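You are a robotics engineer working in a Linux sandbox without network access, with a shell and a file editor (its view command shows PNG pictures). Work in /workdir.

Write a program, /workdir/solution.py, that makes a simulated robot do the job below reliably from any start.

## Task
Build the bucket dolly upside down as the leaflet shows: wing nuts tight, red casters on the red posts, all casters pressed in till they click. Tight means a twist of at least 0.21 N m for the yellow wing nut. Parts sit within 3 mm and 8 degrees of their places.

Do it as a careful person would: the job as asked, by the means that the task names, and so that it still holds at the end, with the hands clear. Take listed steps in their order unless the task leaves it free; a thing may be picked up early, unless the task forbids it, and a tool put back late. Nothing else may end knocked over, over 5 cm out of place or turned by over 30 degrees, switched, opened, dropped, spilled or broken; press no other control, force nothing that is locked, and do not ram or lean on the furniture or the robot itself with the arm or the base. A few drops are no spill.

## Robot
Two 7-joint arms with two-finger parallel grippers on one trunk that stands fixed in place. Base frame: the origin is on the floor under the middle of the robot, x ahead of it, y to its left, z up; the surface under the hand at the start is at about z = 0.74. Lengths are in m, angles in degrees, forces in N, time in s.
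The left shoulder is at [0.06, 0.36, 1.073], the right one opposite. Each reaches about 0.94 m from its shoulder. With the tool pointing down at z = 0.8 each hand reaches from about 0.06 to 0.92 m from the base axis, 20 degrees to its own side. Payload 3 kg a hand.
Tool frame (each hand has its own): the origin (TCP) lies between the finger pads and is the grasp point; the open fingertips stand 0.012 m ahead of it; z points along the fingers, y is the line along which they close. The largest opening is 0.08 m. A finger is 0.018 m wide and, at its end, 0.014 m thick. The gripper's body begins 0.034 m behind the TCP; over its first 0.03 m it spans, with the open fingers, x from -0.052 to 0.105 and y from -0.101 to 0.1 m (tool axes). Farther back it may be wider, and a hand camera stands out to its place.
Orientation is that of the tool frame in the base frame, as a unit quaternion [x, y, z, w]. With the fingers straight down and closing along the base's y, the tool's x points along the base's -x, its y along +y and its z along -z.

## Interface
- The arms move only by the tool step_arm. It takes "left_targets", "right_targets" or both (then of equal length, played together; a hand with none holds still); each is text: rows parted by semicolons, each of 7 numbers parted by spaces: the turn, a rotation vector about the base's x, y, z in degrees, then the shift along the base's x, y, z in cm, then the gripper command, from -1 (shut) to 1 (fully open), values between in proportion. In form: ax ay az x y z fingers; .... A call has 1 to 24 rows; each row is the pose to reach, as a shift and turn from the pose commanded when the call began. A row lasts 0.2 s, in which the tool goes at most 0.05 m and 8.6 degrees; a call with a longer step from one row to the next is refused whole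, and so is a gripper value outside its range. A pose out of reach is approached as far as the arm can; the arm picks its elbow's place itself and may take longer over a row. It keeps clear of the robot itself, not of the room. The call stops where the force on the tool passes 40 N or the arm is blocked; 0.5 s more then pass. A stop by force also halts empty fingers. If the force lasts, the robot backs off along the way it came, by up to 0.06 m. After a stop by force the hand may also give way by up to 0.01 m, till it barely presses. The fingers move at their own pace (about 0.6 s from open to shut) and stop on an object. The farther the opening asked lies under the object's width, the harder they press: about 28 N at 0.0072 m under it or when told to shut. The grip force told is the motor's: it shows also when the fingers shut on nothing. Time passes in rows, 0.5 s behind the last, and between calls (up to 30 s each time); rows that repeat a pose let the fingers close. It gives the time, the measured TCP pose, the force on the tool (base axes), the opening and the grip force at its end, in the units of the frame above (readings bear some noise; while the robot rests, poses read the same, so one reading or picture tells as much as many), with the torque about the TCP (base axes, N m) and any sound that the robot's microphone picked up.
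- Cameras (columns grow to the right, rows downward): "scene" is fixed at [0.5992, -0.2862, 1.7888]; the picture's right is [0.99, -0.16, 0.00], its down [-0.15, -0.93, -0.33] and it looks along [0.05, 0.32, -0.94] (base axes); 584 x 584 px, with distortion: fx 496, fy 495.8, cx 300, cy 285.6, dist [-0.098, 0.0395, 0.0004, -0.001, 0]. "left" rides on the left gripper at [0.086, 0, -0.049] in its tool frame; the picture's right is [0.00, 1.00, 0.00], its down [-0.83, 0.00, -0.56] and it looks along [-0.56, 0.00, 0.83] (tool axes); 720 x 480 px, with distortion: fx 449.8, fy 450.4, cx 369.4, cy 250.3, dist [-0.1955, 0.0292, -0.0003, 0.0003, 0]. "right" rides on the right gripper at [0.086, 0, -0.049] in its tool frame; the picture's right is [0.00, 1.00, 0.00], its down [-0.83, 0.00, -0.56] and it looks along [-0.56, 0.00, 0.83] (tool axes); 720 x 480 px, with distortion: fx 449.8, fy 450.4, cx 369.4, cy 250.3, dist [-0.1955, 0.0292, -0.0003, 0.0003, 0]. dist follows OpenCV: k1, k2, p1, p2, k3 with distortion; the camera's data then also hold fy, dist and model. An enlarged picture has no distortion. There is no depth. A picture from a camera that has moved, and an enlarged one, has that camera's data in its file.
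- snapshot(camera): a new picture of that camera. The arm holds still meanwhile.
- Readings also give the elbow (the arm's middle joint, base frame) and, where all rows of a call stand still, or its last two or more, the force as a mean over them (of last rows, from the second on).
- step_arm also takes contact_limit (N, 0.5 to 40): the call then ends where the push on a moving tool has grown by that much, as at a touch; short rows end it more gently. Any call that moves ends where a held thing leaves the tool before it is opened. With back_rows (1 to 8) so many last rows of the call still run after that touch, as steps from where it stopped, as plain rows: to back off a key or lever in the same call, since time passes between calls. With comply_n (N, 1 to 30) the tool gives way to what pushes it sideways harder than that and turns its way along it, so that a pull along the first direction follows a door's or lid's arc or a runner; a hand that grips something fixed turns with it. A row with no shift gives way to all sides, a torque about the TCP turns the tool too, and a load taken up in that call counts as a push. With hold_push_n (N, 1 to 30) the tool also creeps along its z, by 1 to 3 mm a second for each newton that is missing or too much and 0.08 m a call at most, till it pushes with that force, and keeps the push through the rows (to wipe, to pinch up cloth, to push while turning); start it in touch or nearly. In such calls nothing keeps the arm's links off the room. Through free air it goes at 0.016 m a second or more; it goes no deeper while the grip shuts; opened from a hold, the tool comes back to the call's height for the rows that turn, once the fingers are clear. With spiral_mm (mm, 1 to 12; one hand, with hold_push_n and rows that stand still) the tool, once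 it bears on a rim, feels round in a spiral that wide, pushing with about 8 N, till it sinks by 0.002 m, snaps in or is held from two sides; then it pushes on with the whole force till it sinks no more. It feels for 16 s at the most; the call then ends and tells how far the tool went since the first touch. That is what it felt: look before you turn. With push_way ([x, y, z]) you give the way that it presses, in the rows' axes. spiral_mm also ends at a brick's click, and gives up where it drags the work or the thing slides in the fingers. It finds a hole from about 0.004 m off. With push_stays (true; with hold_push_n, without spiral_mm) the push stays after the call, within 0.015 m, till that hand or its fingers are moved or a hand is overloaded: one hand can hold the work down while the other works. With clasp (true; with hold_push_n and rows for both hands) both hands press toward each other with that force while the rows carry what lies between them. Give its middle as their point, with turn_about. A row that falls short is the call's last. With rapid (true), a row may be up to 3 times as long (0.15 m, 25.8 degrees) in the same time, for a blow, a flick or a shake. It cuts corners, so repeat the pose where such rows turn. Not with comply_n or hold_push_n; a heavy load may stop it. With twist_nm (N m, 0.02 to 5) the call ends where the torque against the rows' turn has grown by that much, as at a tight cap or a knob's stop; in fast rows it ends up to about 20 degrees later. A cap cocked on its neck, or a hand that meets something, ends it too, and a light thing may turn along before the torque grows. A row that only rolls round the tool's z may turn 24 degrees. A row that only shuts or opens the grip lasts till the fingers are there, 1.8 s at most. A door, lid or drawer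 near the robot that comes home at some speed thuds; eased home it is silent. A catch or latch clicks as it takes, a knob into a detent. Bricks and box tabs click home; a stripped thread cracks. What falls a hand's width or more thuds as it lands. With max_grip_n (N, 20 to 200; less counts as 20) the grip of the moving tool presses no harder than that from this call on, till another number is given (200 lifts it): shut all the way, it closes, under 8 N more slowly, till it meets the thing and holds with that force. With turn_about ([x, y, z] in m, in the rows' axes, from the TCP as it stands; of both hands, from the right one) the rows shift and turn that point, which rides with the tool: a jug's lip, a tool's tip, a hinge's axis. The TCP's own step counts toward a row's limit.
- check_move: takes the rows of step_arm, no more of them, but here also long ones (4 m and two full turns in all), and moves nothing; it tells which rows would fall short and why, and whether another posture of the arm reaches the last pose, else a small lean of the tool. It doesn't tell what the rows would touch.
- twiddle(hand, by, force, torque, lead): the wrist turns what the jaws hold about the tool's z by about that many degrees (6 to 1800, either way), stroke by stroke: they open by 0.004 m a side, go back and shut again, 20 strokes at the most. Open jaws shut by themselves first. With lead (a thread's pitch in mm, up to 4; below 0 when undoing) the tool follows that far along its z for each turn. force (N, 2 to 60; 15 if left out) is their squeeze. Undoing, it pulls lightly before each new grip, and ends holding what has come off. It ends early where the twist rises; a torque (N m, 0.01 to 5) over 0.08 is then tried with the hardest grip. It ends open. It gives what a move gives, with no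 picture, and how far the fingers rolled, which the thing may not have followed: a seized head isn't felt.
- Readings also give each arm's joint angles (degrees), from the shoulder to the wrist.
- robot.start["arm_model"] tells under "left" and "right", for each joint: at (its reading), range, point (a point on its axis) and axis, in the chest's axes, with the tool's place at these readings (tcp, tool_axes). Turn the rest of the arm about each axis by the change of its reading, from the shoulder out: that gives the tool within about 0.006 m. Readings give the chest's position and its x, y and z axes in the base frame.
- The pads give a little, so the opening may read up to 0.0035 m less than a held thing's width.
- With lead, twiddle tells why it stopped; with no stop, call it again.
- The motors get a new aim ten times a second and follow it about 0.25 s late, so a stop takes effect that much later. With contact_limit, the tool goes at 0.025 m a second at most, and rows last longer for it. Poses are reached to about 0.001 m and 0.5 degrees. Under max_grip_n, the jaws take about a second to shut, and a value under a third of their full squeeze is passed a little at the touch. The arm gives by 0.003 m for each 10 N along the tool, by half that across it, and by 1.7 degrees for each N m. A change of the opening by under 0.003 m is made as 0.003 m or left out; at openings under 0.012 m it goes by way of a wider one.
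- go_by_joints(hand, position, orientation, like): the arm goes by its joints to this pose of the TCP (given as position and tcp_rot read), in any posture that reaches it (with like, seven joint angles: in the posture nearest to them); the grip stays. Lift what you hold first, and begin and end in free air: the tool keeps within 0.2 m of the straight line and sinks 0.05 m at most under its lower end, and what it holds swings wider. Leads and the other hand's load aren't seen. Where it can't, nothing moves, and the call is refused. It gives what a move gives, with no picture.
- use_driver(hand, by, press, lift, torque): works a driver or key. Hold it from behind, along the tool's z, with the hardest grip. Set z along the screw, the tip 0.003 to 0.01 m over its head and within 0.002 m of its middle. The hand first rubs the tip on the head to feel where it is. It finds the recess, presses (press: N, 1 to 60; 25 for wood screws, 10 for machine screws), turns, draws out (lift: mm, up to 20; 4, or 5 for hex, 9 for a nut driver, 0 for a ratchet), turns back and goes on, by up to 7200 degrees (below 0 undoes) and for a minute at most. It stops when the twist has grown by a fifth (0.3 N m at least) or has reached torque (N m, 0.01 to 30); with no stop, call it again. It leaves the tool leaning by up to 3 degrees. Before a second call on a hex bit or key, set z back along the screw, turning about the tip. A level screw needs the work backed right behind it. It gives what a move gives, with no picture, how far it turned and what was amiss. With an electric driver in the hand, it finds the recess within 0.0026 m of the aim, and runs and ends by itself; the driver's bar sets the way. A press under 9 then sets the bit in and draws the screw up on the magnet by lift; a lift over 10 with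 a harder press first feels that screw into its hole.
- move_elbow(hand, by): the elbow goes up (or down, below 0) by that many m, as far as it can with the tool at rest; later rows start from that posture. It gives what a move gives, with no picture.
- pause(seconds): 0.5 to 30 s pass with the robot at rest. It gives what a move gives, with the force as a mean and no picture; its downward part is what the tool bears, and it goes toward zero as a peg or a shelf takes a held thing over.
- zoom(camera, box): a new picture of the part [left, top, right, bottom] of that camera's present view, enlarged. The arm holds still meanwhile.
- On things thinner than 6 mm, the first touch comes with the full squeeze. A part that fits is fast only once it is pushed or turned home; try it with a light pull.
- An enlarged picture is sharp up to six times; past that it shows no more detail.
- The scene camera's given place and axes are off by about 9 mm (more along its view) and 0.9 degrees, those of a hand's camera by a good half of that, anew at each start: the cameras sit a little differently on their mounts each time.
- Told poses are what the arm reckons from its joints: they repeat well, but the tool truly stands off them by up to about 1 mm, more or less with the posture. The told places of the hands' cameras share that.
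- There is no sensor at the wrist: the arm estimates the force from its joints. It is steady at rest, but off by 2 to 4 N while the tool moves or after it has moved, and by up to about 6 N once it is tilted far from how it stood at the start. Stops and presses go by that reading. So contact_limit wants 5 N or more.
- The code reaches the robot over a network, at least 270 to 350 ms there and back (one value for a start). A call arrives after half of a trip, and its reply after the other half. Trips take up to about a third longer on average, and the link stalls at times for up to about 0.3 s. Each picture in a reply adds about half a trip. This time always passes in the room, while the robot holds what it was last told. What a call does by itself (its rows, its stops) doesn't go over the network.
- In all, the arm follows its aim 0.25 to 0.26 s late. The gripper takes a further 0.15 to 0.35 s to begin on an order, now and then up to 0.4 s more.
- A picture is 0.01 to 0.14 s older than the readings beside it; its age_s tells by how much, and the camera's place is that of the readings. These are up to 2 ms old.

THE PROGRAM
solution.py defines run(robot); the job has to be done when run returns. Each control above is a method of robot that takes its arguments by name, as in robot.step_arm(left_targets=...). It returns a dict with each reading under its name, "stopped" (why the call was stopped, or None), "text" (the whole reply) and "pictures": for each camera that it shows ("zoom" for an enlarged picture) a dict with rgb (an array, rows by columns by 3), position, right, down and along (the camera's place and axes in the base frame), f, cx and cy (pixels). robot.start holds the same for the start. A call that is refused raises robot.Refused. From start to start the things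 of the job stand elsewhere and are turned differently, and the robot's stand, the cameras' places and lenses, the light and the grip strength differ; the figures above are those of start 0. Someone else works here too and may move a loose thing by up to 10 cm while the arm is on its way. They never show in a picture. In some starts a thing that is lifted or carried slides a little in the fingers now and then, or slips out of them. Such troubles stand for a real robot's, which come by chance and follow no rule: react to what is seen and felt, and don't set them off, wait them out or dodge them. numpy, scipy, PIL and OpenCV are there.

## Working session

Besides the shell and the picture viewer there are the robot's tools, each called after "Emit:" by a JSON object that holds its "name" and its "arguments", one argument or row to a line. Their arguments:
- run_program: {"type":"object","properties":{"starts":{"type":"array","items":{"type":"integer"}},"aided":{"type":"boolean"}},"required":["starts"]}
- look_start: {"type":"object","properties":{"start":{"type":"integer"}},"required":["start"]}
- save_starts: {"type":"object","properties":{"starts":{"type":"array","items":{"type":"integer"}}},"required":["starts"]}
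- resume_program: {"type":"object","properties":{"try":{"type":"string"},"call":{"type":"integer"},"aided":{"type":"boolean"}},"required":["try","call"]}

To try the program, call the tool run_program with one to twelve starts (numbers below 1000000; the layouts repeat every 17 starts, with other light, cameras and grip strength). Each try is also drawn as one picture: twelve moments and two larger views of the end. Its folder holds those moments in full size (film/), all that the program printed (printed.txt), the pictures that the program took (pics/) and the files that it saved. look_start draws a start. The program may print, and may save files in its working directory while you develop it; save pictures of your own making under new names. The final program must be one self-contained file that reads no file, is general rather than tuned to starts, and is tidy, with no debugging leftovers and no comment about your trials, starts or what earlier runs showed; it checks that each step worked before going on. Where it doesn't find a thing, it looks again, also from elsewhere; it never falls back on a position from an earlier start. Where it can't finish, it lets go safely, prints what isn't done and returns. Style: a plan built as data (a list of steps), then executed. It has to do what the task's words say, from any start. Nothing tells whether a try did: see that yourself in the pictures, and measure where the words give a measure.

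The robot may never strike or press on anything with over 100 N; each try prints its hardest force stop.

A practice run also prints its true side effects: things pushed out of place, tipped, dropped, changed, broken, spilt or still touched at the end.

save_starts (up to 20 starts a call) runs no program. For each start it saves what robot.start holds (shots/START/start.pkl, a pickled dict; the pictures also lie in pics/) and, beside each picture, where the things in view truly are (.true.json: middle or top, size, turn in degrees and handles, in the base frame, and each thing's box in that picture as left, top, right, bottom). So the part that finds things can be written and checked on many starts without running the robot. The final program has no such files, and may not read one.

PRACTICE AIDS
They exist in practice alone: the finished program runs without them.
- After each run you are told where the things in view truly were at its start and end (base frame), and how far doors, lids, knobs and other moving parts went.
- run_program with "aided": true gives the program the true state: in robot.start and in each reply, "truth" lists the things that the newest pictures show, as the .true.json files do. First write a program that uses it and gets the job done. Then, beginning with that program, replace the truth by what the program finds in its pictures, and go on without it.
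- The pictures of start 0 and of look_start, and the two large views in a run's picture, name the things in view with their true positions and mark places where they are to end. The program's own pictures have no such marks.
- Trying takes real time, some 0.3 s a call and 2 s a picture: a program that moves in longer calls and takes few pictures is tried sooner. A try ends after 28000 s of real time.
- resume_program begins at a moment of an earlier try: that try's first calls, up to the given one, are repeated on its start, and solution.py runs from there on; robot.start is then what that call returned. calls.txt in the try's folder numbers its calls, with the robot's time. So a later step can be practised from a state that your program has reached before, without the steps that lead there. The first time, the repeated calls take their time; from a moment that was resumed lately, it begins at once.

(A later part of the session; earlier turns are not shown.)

View /workdir/dev/sc0.png

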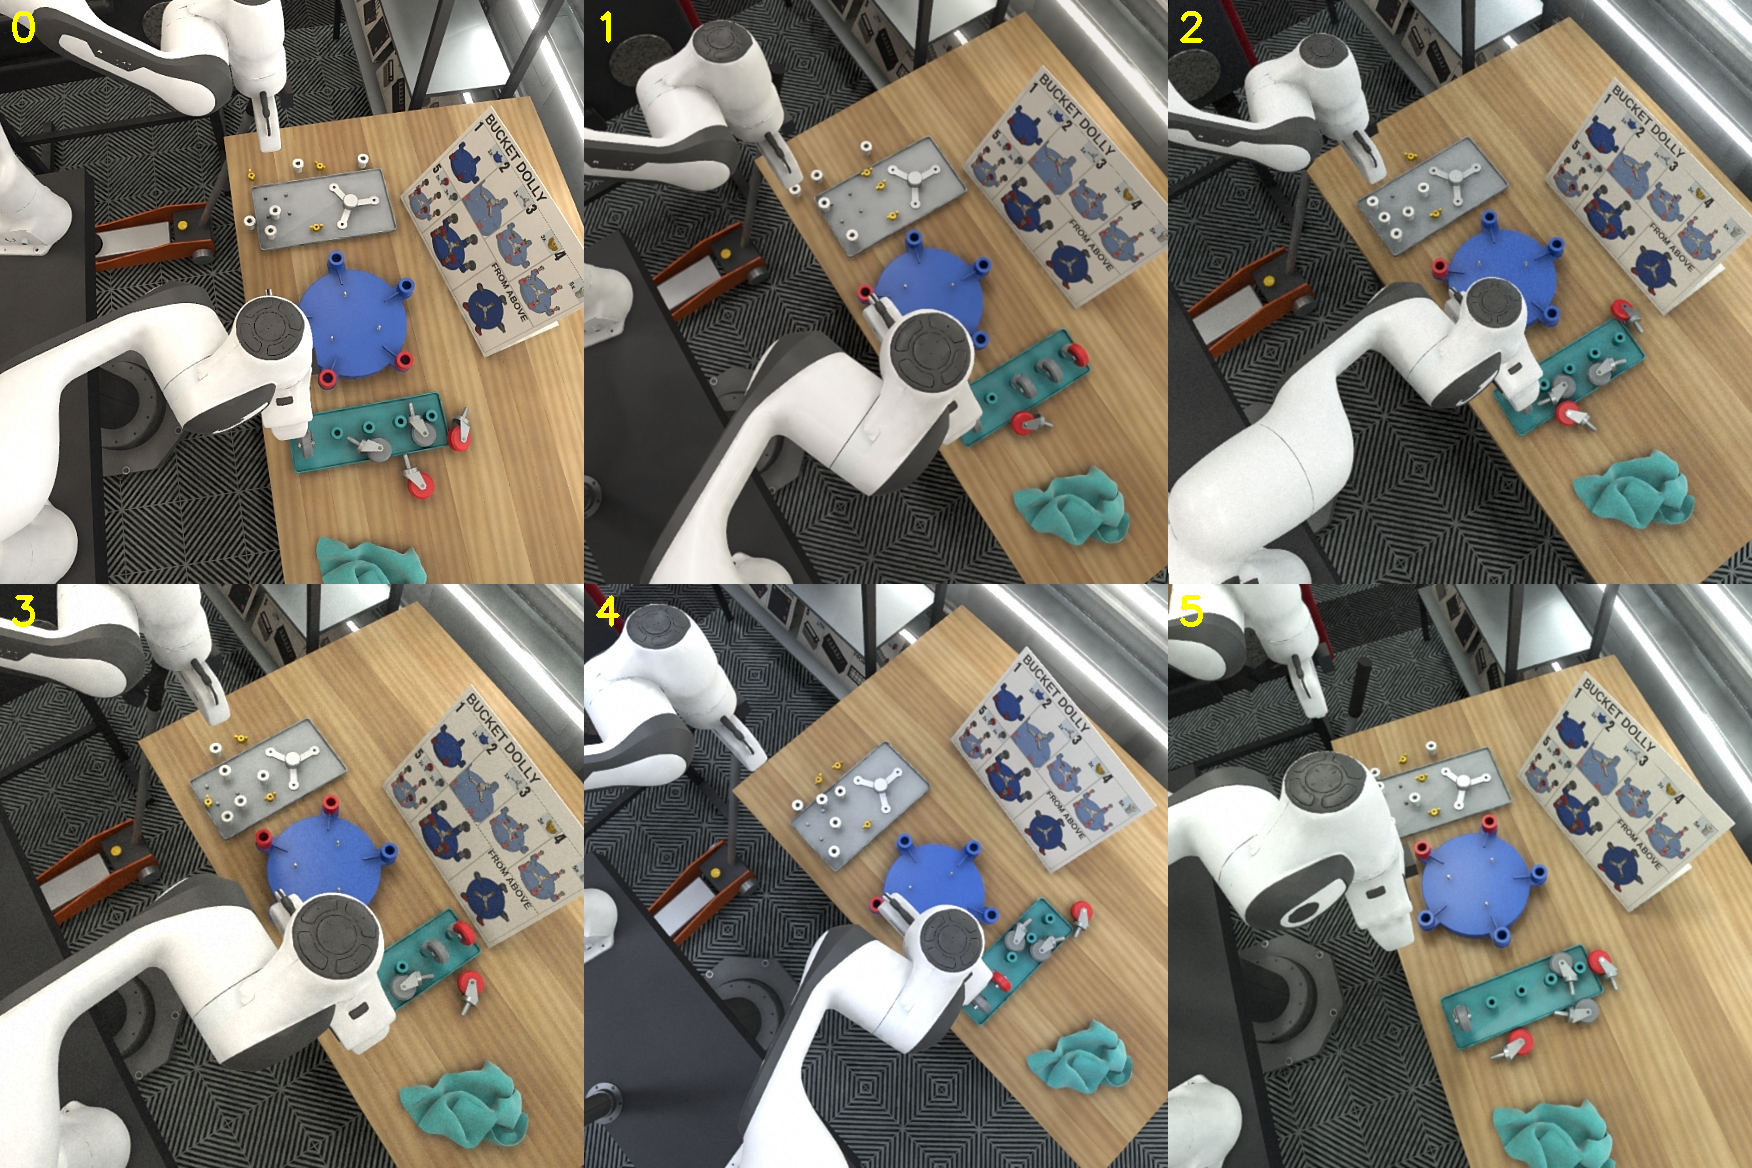

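View /workdir/dev/sc1.png

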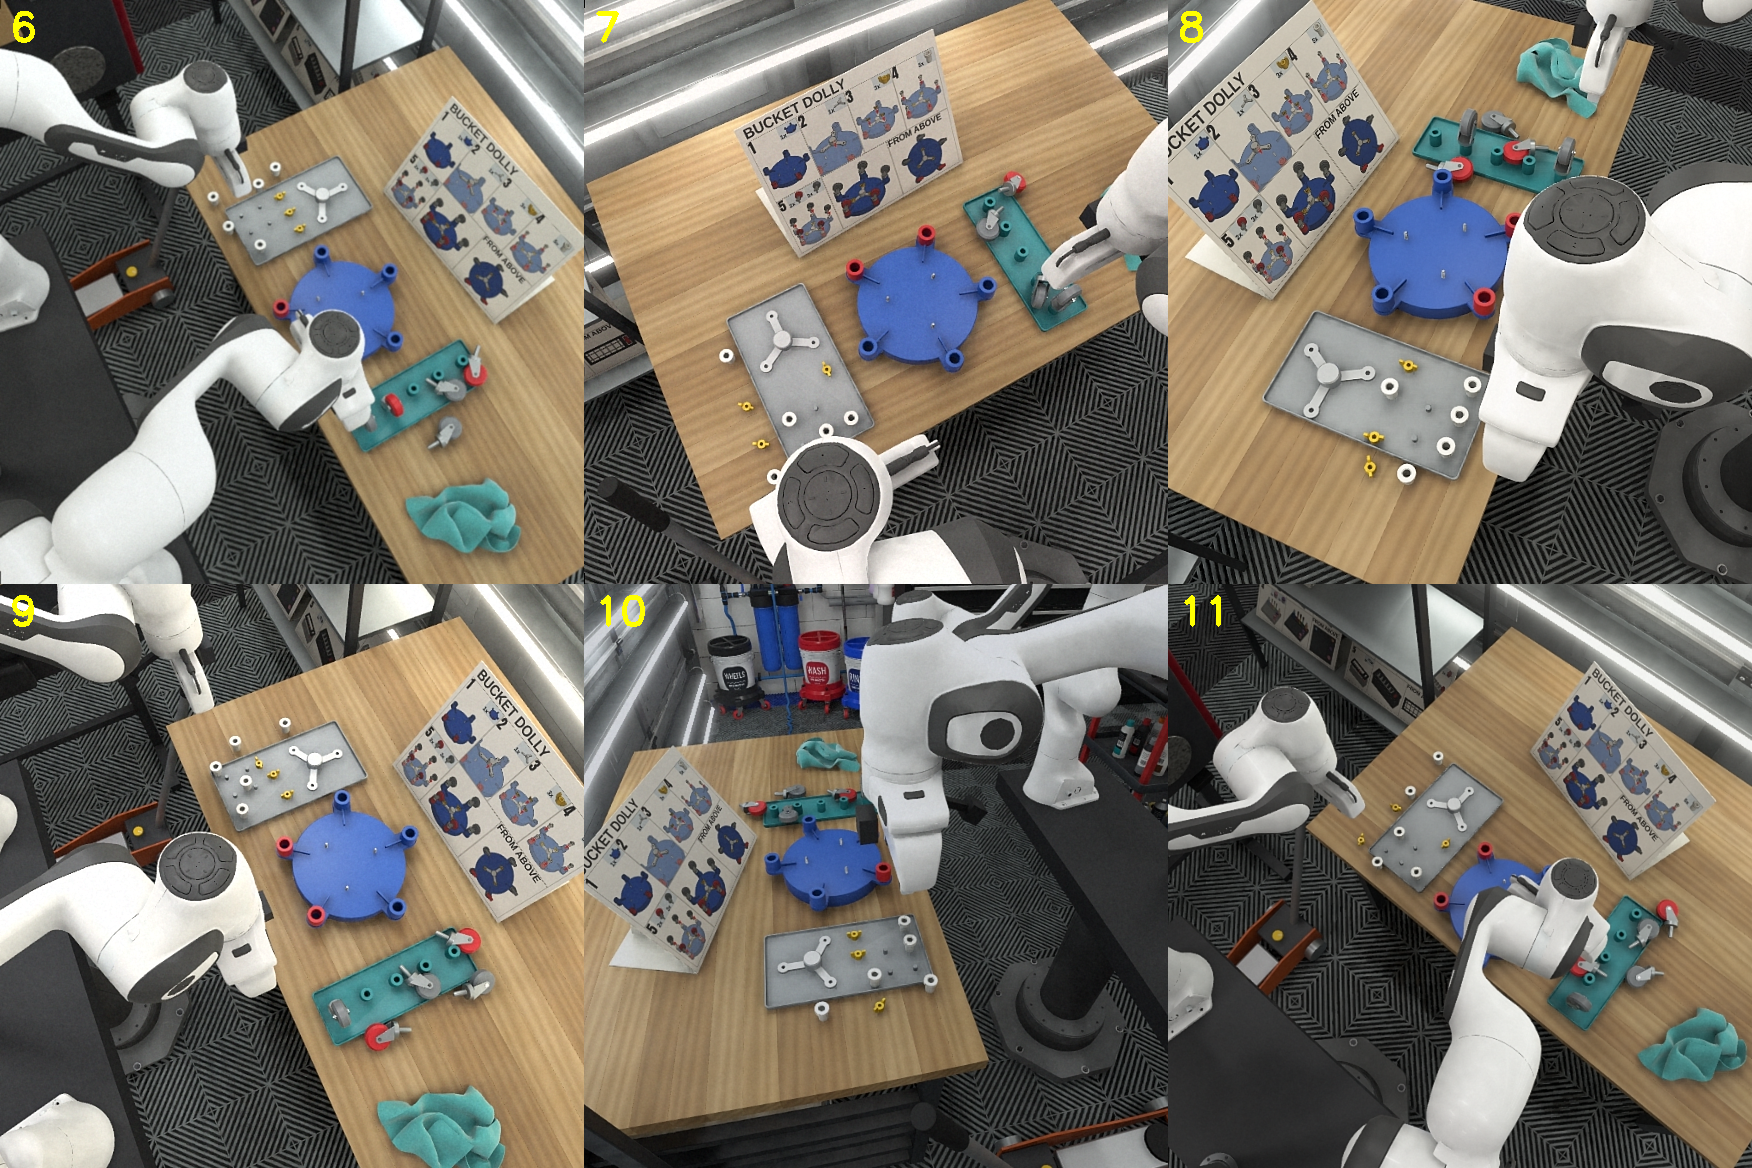

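View /workdir/dev/sc2.png

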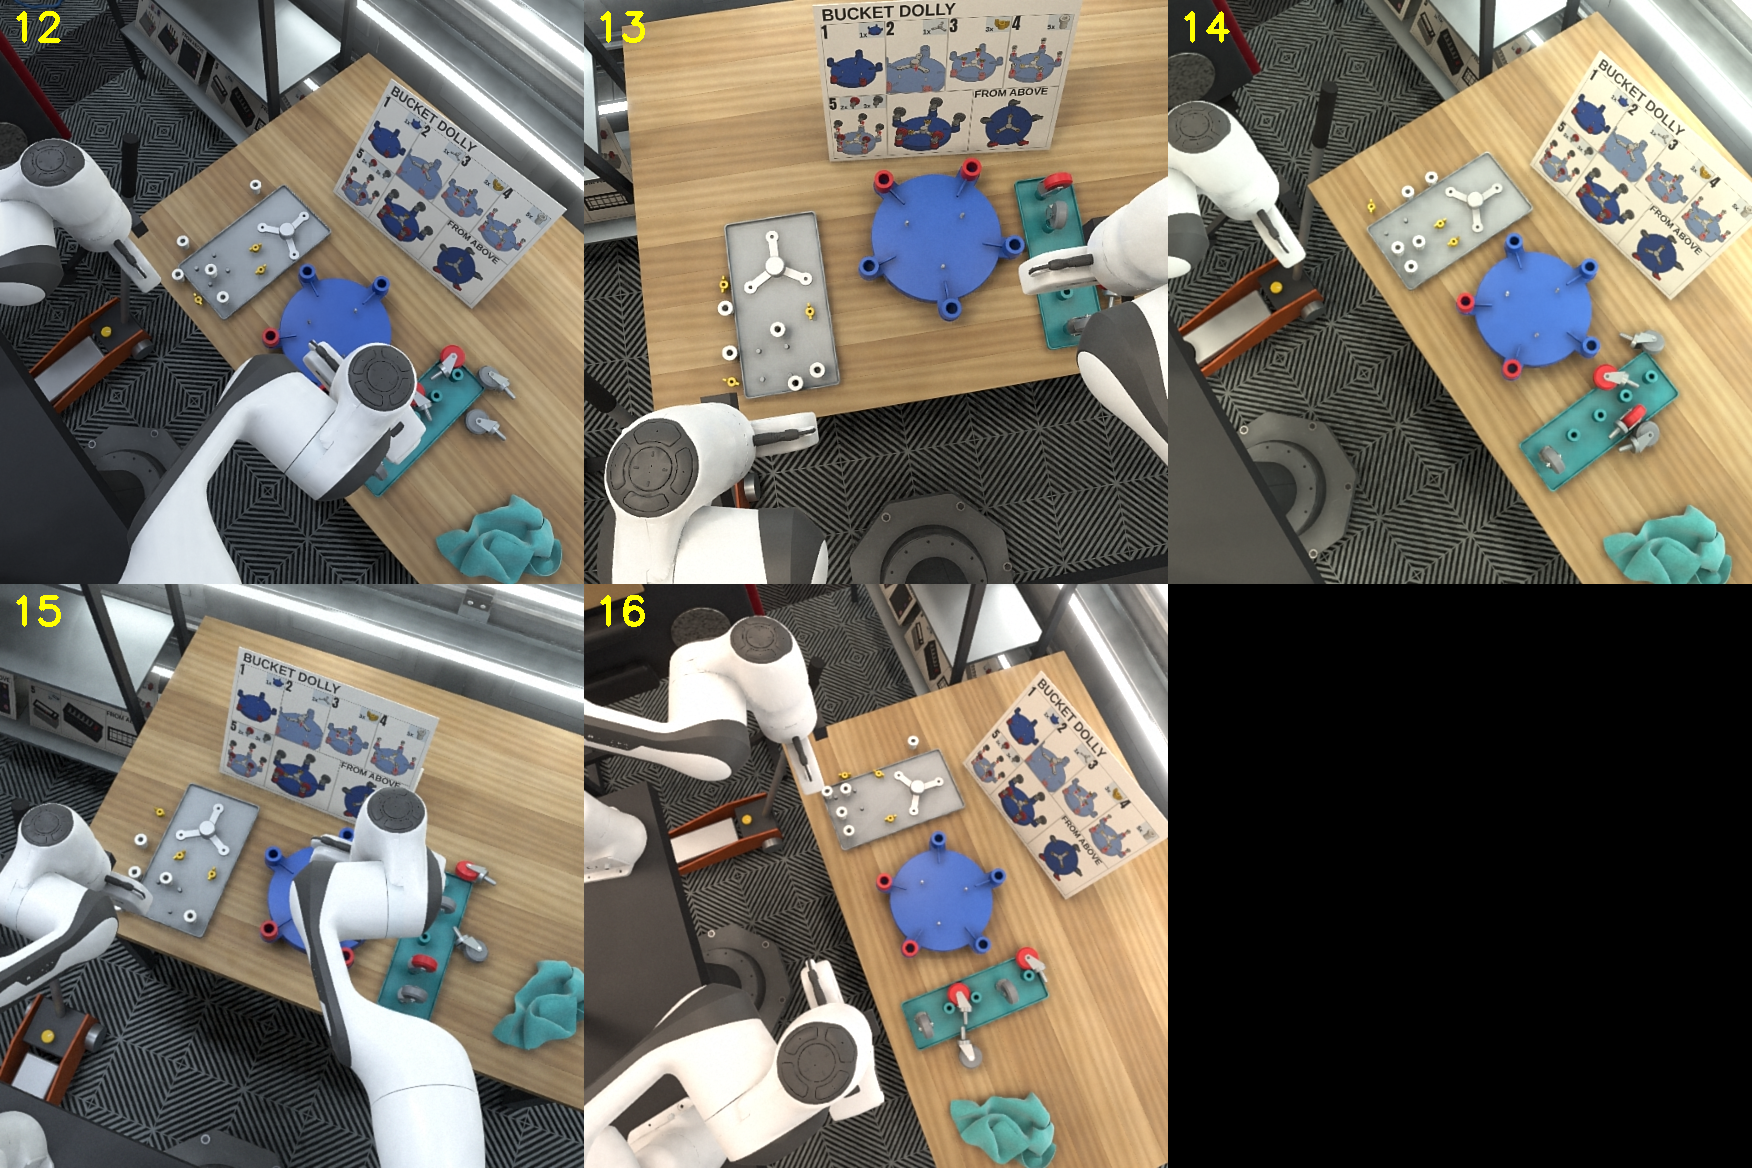

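```bash
cd /workdir; cat > dev/tab.py <<'E'
import json,glob,pickle,sys
def truth(i):
    out={}
    for c in ['scene','left','right']:
        for t in json.load(open(f'shots/{i}/pics/000_{c}.true.json'))['things']:
            out[(t['name'],tuple(t['centre']))]=t
    return list(out.values())
if __name__=='__main__':
  for i in range(17):
    T=truth(i)
    s=pickle.load(open(f'shots/{i}/start.pkl','rb'))
    print('==',i,len(T),s['left_position'],s['right_position'],s['chest position'], s['arm_model']['left']['point'][0])
    for nm in ['dolly base','three-armed brace','grey socket tray']:
        for t in T:
            if t['name']==nm: print('  ',nm[:5],t['centre'],t['yaw'],t['size'] if nm[0]=='d' else '',end='')
    print()
    print('   nuts',[(t['centre'][0],t['centre'][1],t['foot_top_z'][0],t['tilt']) for t in T if 'nut' in t['name']])
    print('   sock',[(t['centre'][0],t['centre'][1],t['foot_top_z'][0],t['tilt']) for t in T if 'white' in t['name']])
    print('   cast',[(t['name'][0],*t['centre'],t['yaw'],t['tilt']) for t in T if t['name'].endswith('caster')])
E
python3 dev/tab.py
```

```text
== 0 16 [0.6214, 0.3173, 1.0325] [0.5825, -0.1471, 1.014] [0.0001, 0.0, 1.0729] [0.06, 0.36, 0.0]
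   dolly [0.737, -0.006, 0.773] 3.0 [0.295, 0.281, 0.066]   three [0.81, 0.27, 0.755] -90.0    grey  [0.73, 0.27, 0.748] -90.0 
   nuts [(0.575, 0.385, 0.74, 0), (0.743, 0.384, 0.74, 0), (0.705, 0.22, 0.744, 0)]
   sock [(0.847, 0.375, 0.74, 0), (0.69, 0.387, 0.74, 0), (0.6, 0.22, 0.744, 0), (0.617, 0.269, 0.744, 0), (0.556, 0.254, 0.74, 0)]
   cast [('g', 0.602, -0.248, 0.791, -90.0, 0), ('r', 0.806, -0.344, 0.756, 5.0, 90), ('g', 0.726, -0.271, 0.759, 46.0, 85), ('g', 0.834, -0.248, 0.76, 0.0, 90), ('r', 0.917, -0.274, 0.756, -45.0, 81)]
== 1 16 [0.5417, 0.2962, 1.0232] [0.5319, -0.1605, 1.1131] [-0.0001, -0.0001, 1.073] [0.06, 0.36, 0.0]
   dolly [0.686, -0.046, 0.773] -91.0 [0.295, 0.281, 0.066]   three [0.824, 0.211, 0.755] -92.0    grey  [0.744, 0.214, 0.748] -92.0 
   nuts [(0.726, 0.287, 0.744, 0), (0.735, 0.242, 0.744, 0), (0.718, 0.164, 0.744, 0)]
   sock [(0.757, 0.339, 0.74, 0), (0.6, 0.268, 0.744, 0), (0.613, 0.168, 0.744, 0), (0.562, 0.336, 0.74, 0), (0.622, 0.338, 0.74, 0)]
   cast [('g', 0.603, -0.295, 0.791, -93.0, 0), ('r', 0.708, -0.38, 0.756, -144.0, 79), ('g', 0.731, -0.302, 0.791, -93.0, 0), ('g', 0.795, -0.306, 0.791, -93.0, 0), ('r', 0.859, -0.31, 0.791, -93.0, 0)]
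== 2 16 [0.6278, 0.1815, 1.0363] [0.6013, -0.2874, 1.0439] [-0.0001, -0.0, 1.073] [0.06, 0.36, 0.0]
   dolly [0.793, -0.103, 0.773] -96.0 [0.295, 0.281, 0.066]   three [0.86, 0.17, 0.755] -90.0    grey  [0.78, 0.17, 0.748] -90.0 
   nuts [(0.697, 0.286, 0.74, 0), (0.793, 0.284, 0.74, 0), (0.755, 0.12, 0.744, 0)]
   sock [(0.65, 0.22, 0.744, 0), (0.65, 0.17, 0.744, 0), (0.65, 0.12, 0.744, 0), (0.764, 0.183, 0.744, 0), (0.702, 0.151, 0.744, 0)]
   cast [('g', 0.648, -0.345, 0.791, -94.0, 0), ('r', 0.725, -0.432, 0.757, -168.0, 81), ('g', 0.726, -0.362, 0.76, 78.0, 90), ('g', 0.841, -0.391, 0.761, -110.0, 93), ('r', 0.952, -0.325, 0.76, 165.0, 99)]
== 3 16 [0.6315, 0.1499, 1.0724] [0.5559, -0.3491, 1.0981] [0.0, -0.0, 1.0729] [0.06, 0.36, 0.0]
   dolly [0.71, -0.149, 0.773] 177.0 [0.295, 0.281, 0.066]   three [0.81, 0.12, 0.755] -90.0    grey  [0.73, 0.12, 0.748] -90.0 
   nuts [(0.584, 0.132, 0.744, 0), (0.727, 0.237, 0.74, 0), (0.705, 0.07, 0.744, 0)]
   sock [(0.661, 0.234, 0.74, 0), (0.715, 0.114, 0.744, 0), (0.6, 0.07, 0.744, 0), (0.65, 0.17, 0.744, 0), (0.642, 0.087, 0.744, 0)]
   cast [('g', 0.602, -0.398, 0.791, -90.0, 0), ('r', 0.811, -0.497, 0.756, 116.0, 90), ('g', 0.729, -0.426, 0.76, -114.0, 90), ('g', 0.794, -0.398, 0.791, -90.0, 0), ('r', 0.858, -0.398, 0.791, -90.0, 0)]
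== 4 16 [0.5721, 0.2662, 1.0972] [0.5741, -0.2267, 1.0553] [0.0001, -0.0001, 1.0729] [0.06, 0.36, 0.0]
   dolly [0.715, -0.16, 0.773] -85.0 [0.295, 0.281, 0.066]   three [0.81, 0.12, 0.755] -90.0 
   nuts [(0.696, 0.238, 0.74, 0), (0.755, 0.234, 0.74, 0), (0.705, 0.07, 0.744, 0)]
   sock [(0.649, 0.12, 0.744, 0), (0.612, 0.216, 0.74, 0), (0.6, 0.07, 0.744, 0), (0.664, 0.186, 0.744, 0), (0.71, 0.171, 0.744, 0)]
   cast [('g', 0.602, -0.398, 0.791, -90.0, 0), ('r', 0.666, -0.398, 0.791, -90.0, 0), ('g', 0.783, -0.368, 0.76, -93.0, 90), ('g', 0.809, -0.432, 0.76, -119.0, 91), ('r', 0.913, -0.439, 0.756, 106.0, 90)]
== 5 16 [0.5446, 0.2612, 1.0749] [0.5605, -0.1698, 1.1129] [-0.0001, -0.0001, 1.073] [0.06, 0.36, 0.0]
   dolly [0.727, -0.103, 0.773] -178.0 [0.295, 0.281, 0.066]   three [0.807, 0.163, 0.755] -91.0    grey  [0.727, 0.165, 0.748] -91.0 
   nuts [(0.703, 0.216, 0.744, 0), (0.677, 0.287, 0.74, 0), (0.701, 0.116, 0.744, 0)]
   sock [(0.598, 0.219, 0.744, 0), (0.753, 0.285, 0.74, 0), (0.596, 0.119, 0.744, 0), (0.669, 0.158, 0.744, 0), (0.601, 0.263, 0.74, 0)]
   cast [('g', 0.602, -0.348, 0.791, -90.0, 0), ('r', 0.671, -0.428, 0.756, 84.0, 90), ('g', 0.818, -0.412, 0.759, 59.0, 99), ('g', 0.825, -0.336, 0.76, 165.0, 90), ('r', 0.904, -0.361, 0.759, 176.0, 91)]
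== 6 16 [0.5774, 0.2596, 1.0046] [0.5375, -0.2238, 1.0333] [0.0001, -0.0001, 1.0729] [0.06, 0.36, 0.0]
   dolly [0.698, -0.057, 0.773] -82.0 [0.295, 0.281, 0.066]   three [0.81, 0.22, 0.755] -90.0    grey  [0.73, 0.22, 0.748] -90.0 
   nuts [(0.705, 0.27, 0.744, 0), (0.705, 0.22, 0.744, 0), (0.705, 0.17, 0.744, 0)]
   sock [(0.73, 0.338, 0.74, 0), (0.673, 0.317, 0.74, 0), (0.6, 0.17, 0.744, 0), (0.558, 0.25, 0.74, 0), (0.561, 0.338, 0.74, 0)]
   cast [('g', 0.602, -0.298, 0.791, -90.0, 0), ('r', 0.666, -0.298, 0.791, -90.0, 0), ('g', 0.736, -0.398, 0.756, 89.0, 90), ('g', 0.797, -0.316, 0.76, 27.0, 87), ('r', 0.88, -0.313, 0.766, -52.0, 101)]
== 7 16 [0.5256, 0.2089, 1.1108] [0.6327, -0.2172, 1.1108] [-0.0002, 0.0001, 1.073] [0.06, 0.36, 0.0]
   dolly [0.775, -0.044, 0.773] 90.0 [0.295, 0.281, 0.066]   three [0.86, 0.22, 0.755] -90.0 
   nuts [(0.763, 0.333, 0.74, 0), (0.687, 0.336, 0.74, 0), (0.755, 0.17, 0.744, 0)]
   sock [(0.622, 0.336, 0.74, 0), (0.65, 0.22, 0.744, 0), (0.65, 0.17, 0.744, 0), (0.7, 0.27, 0.744, 0), (0.864, 0.327, 0.74, 0)]
   cast [('g', 0.654, -0.295, 0.791, -87.0, 0), ('r', 0.733, -0.378, 0.756, -147.0, 79), ('g', 0.701, -0.275, 0.776, -42.0, 107), ('g', 0.869, -0.271, 0.76, -164.0, 87), ('r', 0.93, -0.35, 0.768, 1.0, 118)]
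== 8 16 [0.5519, 0.3607, 1.0516] [0.6175, -0.1655, 1.0241] [-0.0002, -0.0001, 1.073] [0.06, 0.36, 0.0]
   dolly [0.806, 0.065, 0.773] -88.0 [0.295, 0.281, 0.066]   three [0.86, 0.346, 0.755] -1.0 
   nuts [(0.754, 0.392, 0.744, 0), (0.741, 0.433, 0.74, 0), (0.755, 0.27, 0.744, 0)]
   sock [(0.65, 0.37, 0.744, 0), (0.65, 0.32, 0.744, 0), (0.65, 0.27, 0.744, 0), (0.686, 0.425, 0.74, 0), (0.762, 0.319, 0.744, 0)]
   cast [('g', 0.652, -0.198, 0.791, -90.0, 0), ('r', 0.731, -0.212, 0.766, 111.0, 90), ('g', 0.802, -0.267, 0.756, 57.0, 90), ('g', 0.844, -0.198, 0.791, -90.0, 0), ('r', 0.851, -0.125, 0.759, -90.0, 90)]
== 9 16 [0.5893, 0.2547, 1.0372] [0.5006, -0.1891, 1.0442] [-0.0, 0.0, 1.073] [0.06, 0.36, 0.0]
   dolly [0.765, -0.087, 0.773] -92.0 [0.295, 0.281, 0.066]   three [0.81, 0.17, 0.755] -90.0    grey  [0.73, 0.17, 0.748] -90.0 
   nuts [(0.679, 0.219, 0.744, 0), (0.698, 0.18, 0.744, 0), (0.705, 0.12, 0.744, 0)]
   sock [(0.586, 0.242, 0.744, 0), (0.651, 0.287, 0.74, 0), (0.6, 0.12, 0.744, 0), (0.774, 0.284, 0.74, 0), (0.633, 0.18, 0.744, 0)]
   cast [('g', 0.602, -0.348, 0.791, -90.0, 0), ('r', 0.669, -0.423, 0.755, -117.0, 83), ('g', 0.774, -0.356, 0.759, 16.0, 89), ('g', 0.863, -0.411, 0.763, 70.0, 101), ('r', 0.881, -0.316, 0.766, 38.0, 90)]
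== 10 16 [0.653, 0.2193, 1.0916] [0.5148, -0.2812, 1.0135] [-0.0, 0.0, 1.073] [0.06, 0.36, 0.0]
   dolly [0.739, -0.143, 0.773] -90.0 [0.295, 0.281, 0.066]   three [0.81, 0.12, 0.755] -90.0 
   nuts [(0.684, 0.238, 0.74, 0), (0.705, 0.12, 0.744, 0), (0.705, 0.07, 0.744, 0)]
   sock [(0.787, 0.234, 0.74, 0), (0.6, 0.12, 0.744, 0), (0.6, 0.07, 0.744, 0), (0.683, 0.185, 0.744, 0), (0.583, 0.215, 0.74, 0)]
   cast [('g', 0.602, -0.398, 0.791, -90.0, 0), ('r', 0.665, -0.434, 0.76, -135.0, 90), ('g', 0.811, -0.48, 0.756, -102.0, 90), ('g', 0.815, -0.364, 0.763, 160.0, 79), ('r', 0.918, -0.422, 0.758, -136.0, 85)]
== 11 16 [0.5342, 0.258, 1.1049] [0.6227, -0.2196, 1.013] [-0.0, -0.0001, 1.0729] [0.06, 0.36, 0.0]
   dolly [0.661, -0.097, 0.773] -179.0 [0.295, 0.281, 0.066]   three [0.81, 0.17, 0.755] -90.0 
   nuts [(0.7, 0.28, 0.74, 0), (0.581, 0.285, 0.74, 0), (0.705, 0.12, 0.744, 0)]
   sock [(0.87, 0.286, 0.74, 0), (0.651, 0.219, 0.744, 0), (0.6, 0.12, 0.744, 0), (0.751, 0.274, 0.74, 0), (0.561, 0.209, 0.74, 0)]
   cast [('g', 0.595, -0.354, 0.791, -88.0, 0), ('r', 0.675, -0.325, 0.76, -174.0, 87), ('g', 0.746, -0.436, 0.756, -147.0, 81), ('g', 0.822, -0.374, 0.759, 70.0, 88), ('r', 0.893, -0.399, 0.756, 118.0, 90)]
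== 12 16 [0.5017, 0.1549, 1.0125] [0.6167, -0.2858, 1.0073] [0.0, -0.0001, 1.0728] [0.06, 0.36, 0.0]
   dolly [0.742, -0.144, 0.773] -88.0 [0.295, 0.281, 0.066]   three [0.825, 0.104, 0.755] -85.0 
   nuts [(0.731, 0.119, 0.744, 0), (0.558, 0.109, 0.74, 0), (0.705, 0.07, 0.744, 0)]
   sock [(0.559, 0.178, 0.74, 0), (0.83, 0.237, 0.74, 0), (0.6, 0.07, 0.744, 0), (0.616, 0.235, 0.74, 0), (0.62, 0.137, 0.744, 0)]
   cast [('g', 0.598, -0.392, 0.791, -90.0, 0), ('r', 0.753, -0.364, 0.762, 160.0, 82), ('g', 0.821, -0.495, 0.756, -177.0, 90), ('g', 0.903, -0.451, 0.76, 170.0, 100), ('r', 0.855, -0.348, 0.762, 81.0, 82)]
== 13 16 [0.5219, 0.2477, 1.0806] [0.6474, -0.2077, 1.098] [0.0001, 0.0001, 1.0728] [0.06, 0.36, 0.0]
   dolly [0.788, -0.074, 0.773] 90.0 [0.295, 0.281, 0.066]   three [0.81, 0.22, 0.755] -90.0 
   nuts [(0.778, 0.317, 0.74, 0), (0.604, 0.323, 0.74, 0), (0.705, 0.17, 0.744, 0)]
   sock [(0.584, 0.21, 0.744, 0), (0.732, 0.315, 0.74, 0), (0.6, 0.17, 0.744, 0), (0.653, 0.316, 0.74, 0), (0.68, 0.228, 0.744, 0)]
   cast [('g', 0.602, -0.298, 0.791, -90.0, 0), ('r', 0.664, -0.37, 0.757, 68.0, 93), ('g', 0.755, -0.389, 0.758, 170.0, 84), ('g', 0.799, -0.289, 0.791, 164.0, 0), ('r', 0.858, -0.298, 0.791, -90.0, 0)]
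== 14 15 [0.4819, 0.2052, 1.081] [0.3642, -0.6488, 1.0283] [0.0001, -0.0, 1.0731] [0.06, 0.36, 0.0]
   dolly [0.814, -0.093, 0.773] -91.0 [0.295, 0.281, 0.066]   three [0.86, 0.17, 0.755] -90.0 
   nuts [(0.657, 0.289, 0.74, 0), (0.755, 0.17, 0.744, 0), (0.755, 0.12, 0.744, 0)]
   sock [(0.737, 0.265, 0.74, 0), (0.65, 0.17, 0.744, 0), (0.65, 0.12, 0.744, 0), (0.693, 0.156, 0.744, 0), (0.797, 0.264, 0.74, 0)]
   cast [('g', 0.652, -0.348, 0.791, -90.0, 0), ('r', 0.813, -0.378, 0.77, 5.0, 98), ('g', 0.815, -0.414, 0.759, 70.0, 99), ('g', 0.946, -0.269, 0.755, 26.0, 84), ('r', 0.846, -0.303, 0.766, -154.0, 90)]
== 15 16 [0.522, 0.313, 1.0202] [0.6622, -0.1126, 1.1104] [-0.0001, 0.0001, 1.0728] [0.06, 0.36, 0.0]
   dolly [0.748, -0.021, 0.773] -89.0 [0.295, 0.281, 0.066]   three [0.81, 0.27, 0.755] -90.0    grey  [0.73, 0.27, 0.748] -90.0 
   nuts [(0.799, 0.386, 0.74, 0), (0.72, 0.301, 0.744, 0), (0.705, 0.22, 0.744, 0)]
   sock [(0.646, 0.369, 0.74, 0), (0.571, 0.369, 0.74, 0), (0.6, 0.22, 0.744, 0), (0.657, 0.301, 0.744, 0), (0.718, 0.389, 0.74, 0)]
   cast [('g', 0.602, -0.248, 0.791, -90.0, 0), ('r', 0.666, -0.248, 0.791, -90.0, 0), ('g', 0.755, -0.329, 0.755, -41.0, 87), ('g', 0.794, -0.248, 0.791, -90.0, 0), ('r', 0.899, -0.298, 0.763, 154.0, 102)]
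== 16 16 [0.5538, 0.2292, 1.0867] [0.4725, -0.2283, 1.1137] [0.0002, -0.0001, 1.0729] [0.06, 0.36, 0.0]
   dolly [0.754, -0.058, 0.773] -90.0 [0.295, 0.281, 0.066]   three [0.809, 0.22, 0.755] -90.0    grey  [0.73, 0.22, 0.748] -90.0 
   nuts [(0.72, 0.29, 0.744, 0), (0.641, 0.317, 0.74, 0), (0.705, 0.17, 0.744, 0)]
   sock [(0.83, 0.337, 0.74, 0), (0.6, 0.22, 0.744, 0), (0.6, 0.17, 0.744, 0), (0.629, 0.273, 0.744, 0), (0.585, 0.283, 0.744, 0)]
   cast [('g', 0.602, -0.298, 0.791, -90.0, 0), ('r', 0.693, -0.288, 0.76, 159.0, 90), ('g', 0.676, -0.381, 0.756, -19.0, 91), ('g', 0.794, -0.298, 0.791, -90.0, 0), ('r', 0.876, -0.271, 0.766, -177.0, 95)]
```

```bash
cd /workdir; cat > solution.py <<'E'
import numpy as np, cv2, time, os, sys
def save(r,name,cam):
    cv2.imwrite(name+'.png', r['pictures'][cam]['rgb'][:,:,::-1])
    print(name,{k:v for k,v in r['pictures'][cam].items() if k!='rgb'})
def run(robot):
    print(os.getcwd(), [a for a in dir(robot) if not a.startswith('_')])
    print(robot.start.get('truth'))
    for n,b in dict(l1=[225,10,365,100],l2=[355,10,495,100],l3=[235,85,375,175],l4=[355,80,485,170],base=[265,150,445,330],tray=[125,205,265,405],cast=[420,165,520,265]).items():
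        r=robot.zoom(camera='scene',box=b); save(r,n,'zoom')
    print(r['text']); print(list(r))
    t=time.time()
    r=robot.step_arm(left_targets='0 0 0 0 0 -2 1; 0 0 0 0 0 -4 1')
    print(time.time()-t,r['text'],list(r),list(r['pictures']))
    t=time.time()
    r=robot.pause(seconds=0.5)
    print(time.time()-t,r['text'],list(r))
    r=robot.check_move(left_targets='0 0 0 40 0 -20 1; 0 0 0 50 0 -20 1')
    print(r)
    r=robot.snapshot(camera='left')
    print(r['text'],list(r))
E
```

```text
(no output)
```

Emit:
{"name": "run_program", "arguments": {
  "starts": [13],
  "aided": true
}}

```text
start 13: the program ran to its end; ended at 7 s after 11 calls; force stops 0; side effects: none; picture: runs/002_start13/film.png
truly, at the start (base frame, m): dolly base middle [0.788, -0.074, 0.773], turned 90.0 degrees; three-armed brace middle [0.81, 0.22, 0.755], turned -90.0 degrees; white caster socket middle [0.584, 0.21, 0.76], turned 86.0 degrees; white caster socket middle [0.732, 0.315, 0.756], turned 127.0 degrees; white caster socket middle [0.6, 0.17, 0.76], turned -90.0 degrees; white caster socket middle [0.653, 0.316, 0.756], turned 136.0 degrees; white caster socket middle [0.68, 0.228, 0.76], turned 133.0 degrees; yellow wing nut middle [0.778, 0.317, 0.749], turned 170.0 degrees; yellow wing nut middle [0.604, 0.323, 0.749], turned -115.0 degrees; yellow wing nut middle [0.705, 0.17, 0.753], turned 0.0 degrees; grey caster middle [0.602, -0.298, 0.791], turned -90.0 degrees; red caster middle [0.664, -0.37, 0.757], turned 68.0 degrees; grey caster middle [0.755, -0.389, 0.758], turned 170.0 degrees; grey caster middle [0.799, -0.289, 0.791], turned 164.0 degrees; red caster middle [0.858, -0.298, 0.791], turned -90.0 degrees; teal caster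 tray middle [0.73, -0.295, 0.757], turned -90.0 degrees
truly, at the end (base frame, m): dolly base middle [0.788, -0.074, 0.773], turned 90.0 degrees; three-armed brace middle [0.81, 0.22, 0.755], turned -90.0 degrees; white caster socket middle [0.584, 0.21, 0.76], turned 86.0 degrees; white caster socket middle [0.732, 0.315, 0.756], turned 127.0 degrees; white caster socket middle [0.6, 0.17, 0.76], turned -90.0 degrees; white caster socket middle [0.653, 0.316, 0.756], turned 136.0 degrees; white caster socket middle [0.68, 0.228, 0.76], turned 133.0 degrees; yellow wing nut middle [0.778, 0.317, 0.749], turned 170.0 degrees; yellow wing nut middle [0.604, 0.323, 0.749], turned -115.0 degrees; yellow wing nut middle [0.705, 0.17, 0.753], turned 0.0 degrees; grey caster middle [0.602, -0.298, 0.791], turned -90.0 degrees; red caster middle [0.664, -0.37, 0.757], turned 68.0 degrees; grey caster middle [0.755, -0.389, 0.758], turned 170.0 degrees; grey caster middle [0.799, -0.289, 0.791], turned 164.0 degrees; red caster middle [0.858, -0.298, 0.791], turned -90.0 degrees; grey socket tray middle [0.73, 0.22, 0.748], turned -90.0 degrees
69 m and 0.0 degrees; no clear posture reaches the last pose from here)', 'truth': [{'name': 'dolly base', 'centre': [0.788, -0.074, 0.773], 'size': [0.295, 0.281, 0.066], 'yaw': 90.0, 'tilt': 0, 'foot_top_z': [0.74, 0.806]}, {'name': 'three-armed brace', 'centre': [0.81, 0.22, 0.755], 'size': [0.124, 0.111, 0.023], 'yaw': -90.0, 'tilt': 0, 'foot_top_z': [0.744, 0.767]}, {'name': 'white caster socket', 'centre': [0.584, 0.21, 0.76], 'size': [0.026, 0.026, 0.032], 'yaw': 86.0, 'tilt': 0, 'foot_top_z': [0.744, 0.776]}, {'name': 'white caster socket', 'centre': [0.732, 0.315, 0.756], 'size': [0.026, 0.026, 0.032], 'yaw': 127.0, 'tilt':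 0, 'foot_top_z': [0.74, 0.772]}, {'name': 'white caster socket', 'centre': [0.6, 0.17, 0.76], 'size': [0.026, 0.026, 0.032], 'yaw': -90.0, 'tilt': 0, 'foot_top_z': [0.744, 0.776]}, {'name': 'white caster socket', 'centre': [0.653, 0.316, 0.756], 'size': [0.026, 0.026, 0.032], 'yaw': 136.0, 'tilt': 0, 'foot_top_z': [0.74, 0.772]}, {'name': 'white caster socket', 'centre': [0.68, 0.228, 0.76], 'size': [0.026, 0.026, 0.032], 'yaw': 133.0, 'tilt': 0, 'foot_top_z': [0.744, 0.776]}, {'name': 'yellow wing nut', 'centre': [0.778, 0.317, 0.749], 'size': [0.03, 0.016, 0.019], 'yaw': 170.0, 'tilt': 0, 'foot_top_z': [0.74, 0.759]}, {'name': 'yellow wing nut', 'centre': [0.604, 0.323, 0.749], 'size': [0.03, 0.016, 0.019], 'yaw': -115.0, 'tilt': 0, 'foot_top_z': [0.74, 0.759]}, {'name': 'yellow wing nut', 'centre': [0.705, 0.17, 0.753], 'size': [0.03, 0.016, 0.019], 'yaw': 0.0, 'tilt': 0, 'foot_top_z': [0.744, 0.763]}, {'name': 'grey caster', 'centre': [0.602, -0.298, 0.791], 'size': [0.054, 0.031, 0.088], 'yaw': -90.0, 'tilt': 0, 'foot_top_z': [0.747, 0.835]}, {'name': 'red caster', 'centre': [0.664, -0.37, 0.757], 'size': [0.054, 0.031, 0.088], 'yaw': 68.0, 'tilt': 93, 'foot_top_z': [0.736, 0.777]}, {'name': 'grey caster', 'centre': [0.755, -0.389, 0.758], 'size': [0.054, 0.031, 0.088], 'yaw': 170.0, 'tilt': 84, 'foot_top_z': [0.737, 0.779]}, {'name': 'grey caster', 'centre': [0.799, -0.289, 0.791], 'size': [0.054, 0.031, 0.088], 'yaw': 164.0, 'tilt': 0, 'foot_top_z': [0.747, 0.835]}, {'name': 'red caster', 'centre': [0.858, -0.298, 0.791], 'size': [0.054, 0.031, 0.088], 'yaw': -90.0, 'tilt': 0, 'foot_top_z': [0.747, 0.835]}, {'name': 'grey socket tray', 'centre': [0.73, 0.22, 0.748], 'size': [0.17, 0.32, 0.016], 'yaw': -90.0, 'tilt': 0, 'foot_top_z': [0.74, 0.756]}], 'pictures': {}}
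taken ['stopped', 'text', 'taken', 'truth', 'pictures']
```

```bash
cd /workdir; ls -R runs/002_start13; cut -c1-1200 runs/002_start13/printed.txt | grep -v '^\[{' | grep -v "^l[1-4]\|^base\|^tray"; cat runs/002_start13/calls.txt
```

```text
runs/002_start13:
base.png
calls.txt
cast.png
film
film.png
l1.png
l2.png
l3.png
l4.png
pics
printed.txt
solution.py
tray.png

runs/002_start13/film:
00_0s.png
01_0s.png
02_0s.png
03_5s.png
04_5s.png
05_5s.png
06_5s.png
07_5s.png
08_5s.png
09_7s.png
10_7s.png
11_7s.png

runs/002_start13/pics:
000_left.json
000_left.png
000_right.json
000_right.png
000_scene.json
000_scene.png
001_zoom.json
001_zoom.png
002_zoom.json
002_zoom.png
003_zoom.json
003_zoom.png
004_zoom.json
004_zoom.png
005_zoom.json
005_zoom.png
006_zoom.json
006_zoom.png
007_zoom.json
007_zoom.png
012_left.json
012_left.png
/workdir/runs/002_start13 ['Refused', 'start']
cast {'position': array([0.5527, 0.0758, 1.801 ]), 'right': array([-0.1564, -0.9877,  0.    ]), 'down': array([-0.9759,  0.1546, -0.1543]), 'along': array([ 0.1524, -0.0241, -0.988 ]), 'f': 3385.5, 'cx': -681.4, 'cy': 697.3, 'age_s': 0.114}
5.65 times; it has an f, cx and cy of its own
['stopped', 'text', '5.65 times; it has an f, cx and cy of its own', 'truth', 'pictures']
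1.9355273246765137 time_s: 5.0
left_position: [0.5214, 0.2475, 1.0409]
left_tcp_rot: [0.0, 1.0, -0.001, 0.001]
left_ft_force: [0.1, 0.3, 0.0]
left_ft_torque: [0.1, 0.08, 0.3]
left_width: 0.08
left_gripper_force: 0.0
left_joint angles: [7.9, -10.4, 5.6, 135.1, 1.3, 55.1, 12.7]
left_elbow: [0.0819, 0.3489, 1.3989]
right_position: [0.6473, -0.2075, 1.0981]
right_tcp_rot: [0.001, 1.0, 0.0, 0.0]
right_ft_force: [0.4, -0.1, 0.2]
right_ft_torque: [0.01, 0.05, 0.02]
right_width: 0.08
right_gripper_force: 0.1
right_joint angles: [10.3, 9.2, 4.6, 102.7, -0.8, 68.2, 15.2]
right_elbow: [0.189, -0.3303, 1.3719]
left joints allow a turn about the tool's z of: [220.0, -110.0]
chest position: [-0.0001, 0.0001, 1.0728]
chest axes: [[1.0, 0.0, 0.0002], [0.0, 1.0, 0.0], [-0.0002, 0.0, 1.0]] ['stopped', 'text', 'time_s', 'left_position', 'left_tcp_rot', 'left_ft_force', 'left_ft_torque', 'left_width', 'left_gripper_force', 'left_joint angles', 'left_elbow', 'right_position', 'right_tcp_rot', 'right_ft_force', 'right_ft_torque', 'right_width', 'right_gripper_force', 'right_joint angles', 'right_elbow', "left joints allow a turn about the tool's z of", 'chest position', 'chest axes', 'truth', 'pictures'] []
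2.7255444526672363 time_s: 6.4
left_position: [0.5217, 0.2475, 1.0408]
left_tcp_rot: [0.0, 1.0, -0.001, 0.001]
left_ft_force: [-0.6, 0.0, 0.3]
left_mean force: [-0.64, -0.03, 0.25]
left_ft_torque: [0.07, 0.03, 0.3]
left_width: 0.08
left_gripper_force: 0.0
left_joint angles: [7.9, -10.4, 5.6, 135.1, 1.3, 55.1, 12.7]
left_elbow: [0.0819, 0.3489, 1.3989]
right_position: [0.6476, -0.2075, 1.0979]
right_tcp_rot: [0.001, 1.0, 0.0, 0.0]
right_ft_force: [0.7, -0.5, -0.1]
right_mean force: [0.65, -0.49, -0.15]
right_ft_torque: [0.07, 0.08, 0.02]
right_width: 0.08
right_gripper_force: 0.0
right_joint angles: [10.3, 9.3, 4.6, 102.7, -0.8, 68.2, 15.2]
right_elbow: [0.189, -0.3303, 1.3719]
chest position: [0.0001, 0.0001, 1.0728]
chest axes: [[1.0, 0.0, 0.0], [0.0, 1.0, 0.0], [0.0, 0.0, 1.0]] ['stopped', 'text', 'time_s', 'left_position', 'left_tcp_rot', 'left_ft_force', 'left_mean force', 'left_ft_torque', 'left_width', 'left_gripper_force', 'left_joint angles', 'left_elbow', 'right_position', 'right_tcp_rot', 'right_ft_force', 'right_mean force', 'right_ft_torque', 'right_width', 'right_gripper_force', 'right_joint angles', 'right_elbow', 'chest position', 'chest axes', 'truth', 'pictures']
{'stopped': None, 'text': 'left hand would fall short: row 1, 2 (row 1: the arm is stretched; short by 0.069 m and 0.0 degrees; no clear posture reaches the last pose from here)', 'left hand would fall short': 'row 1, 2 (row 1: the arm is stretched; short by 0.069 m and 0.0 degrees; no clear posture reaches the last pose from here)', 'truth': [{'name': 'dolly base', 'centre': [0.788, -0.074, 0.773], 'size': [0.295, 0.281, 0.066], 'yaw': 90.0, 'tilt': 0, 'foot_top_z': [0.74, 0.806]}, {'name': 'three-armed brace', 'centre': [0.81, 0.22, 0.755], 'size': [0.124, 0.111, 0.023], 'yaw': -90.0, 'tilt':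 0, 'foot_top_z': [0.744, 0.767]}, {'name': 'white caster socket', 'centre': [0.584, 0.21, 0.76], 'size': [0.026, 0.026, 0.032], 'yaw': 86.0, 'tilt': 0, 'foot_top_z': [0.744, 0.776]}, {'name': 'white caster socket', 'centre': [0.732, 0.315, 0.756], 'size': [0.026, 0.026, 0.032], 'yaw': 127.0, 'tilt': 0, 'foot_top_z': [0.74, 0.772]}, {'name': 'white caster socket', 'centre': [0.6, 0.17, 0.76], 'size': [0.026, 0.026, 0.032], 'yaw': -90.0, 'tilt': 0, 'foot_top_z': [0.744, 0.776]}, {'name': 'white caster socket', 'centre': [0.653, 0.316, 0.756], 'size': [0.026, 0.026, 0.032], 'yaw': 136.0, 'tilt'
taken ['stopped', 'text', 'taken', 'truth', 'pictures']
1 0.3 s zoom
2 0.9 s zoom
3 1.4 s zoom
4 2.0 s zoom
5 2.5 s zoom
6 3.1 s zoom
7 3.6 s zoom
8 5.0 s step_arm
9 6.4 s pause
10 6.8 s check_move
11 7.1 s snapshot
```

```bash
cd /workdir/runs/002_start13; python3 -c "
import cv2,numpy as np
ims=[cv2.imread(f'l{i}.png') for i in (1,2,3,4)]
print([i.shape for i in ims])
ims=[cv2.resize(i,(876,564),interpolation=cv2.INTER_CUBIC) for i in ims]
cv2.imwrite('/workdir/dev/v.png',np.vstack([np.hstack(ims[:2]),np.hstack(ims[2:])]))
ims=[cv2.imread(f'{i}.png') for i in ('base','tray','cast')]
print([i.shape for i in ims])
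cv2.imwrite('/workdir/dev/v2.png',np.hstack(ims))
"
```

```text
[(584, 584, 3), (584, 584, 3), (584, 584, 3), (584, 584, 3)]
[(584, 584, 3), (584, 584, 3), (584, 584, 3)]
```

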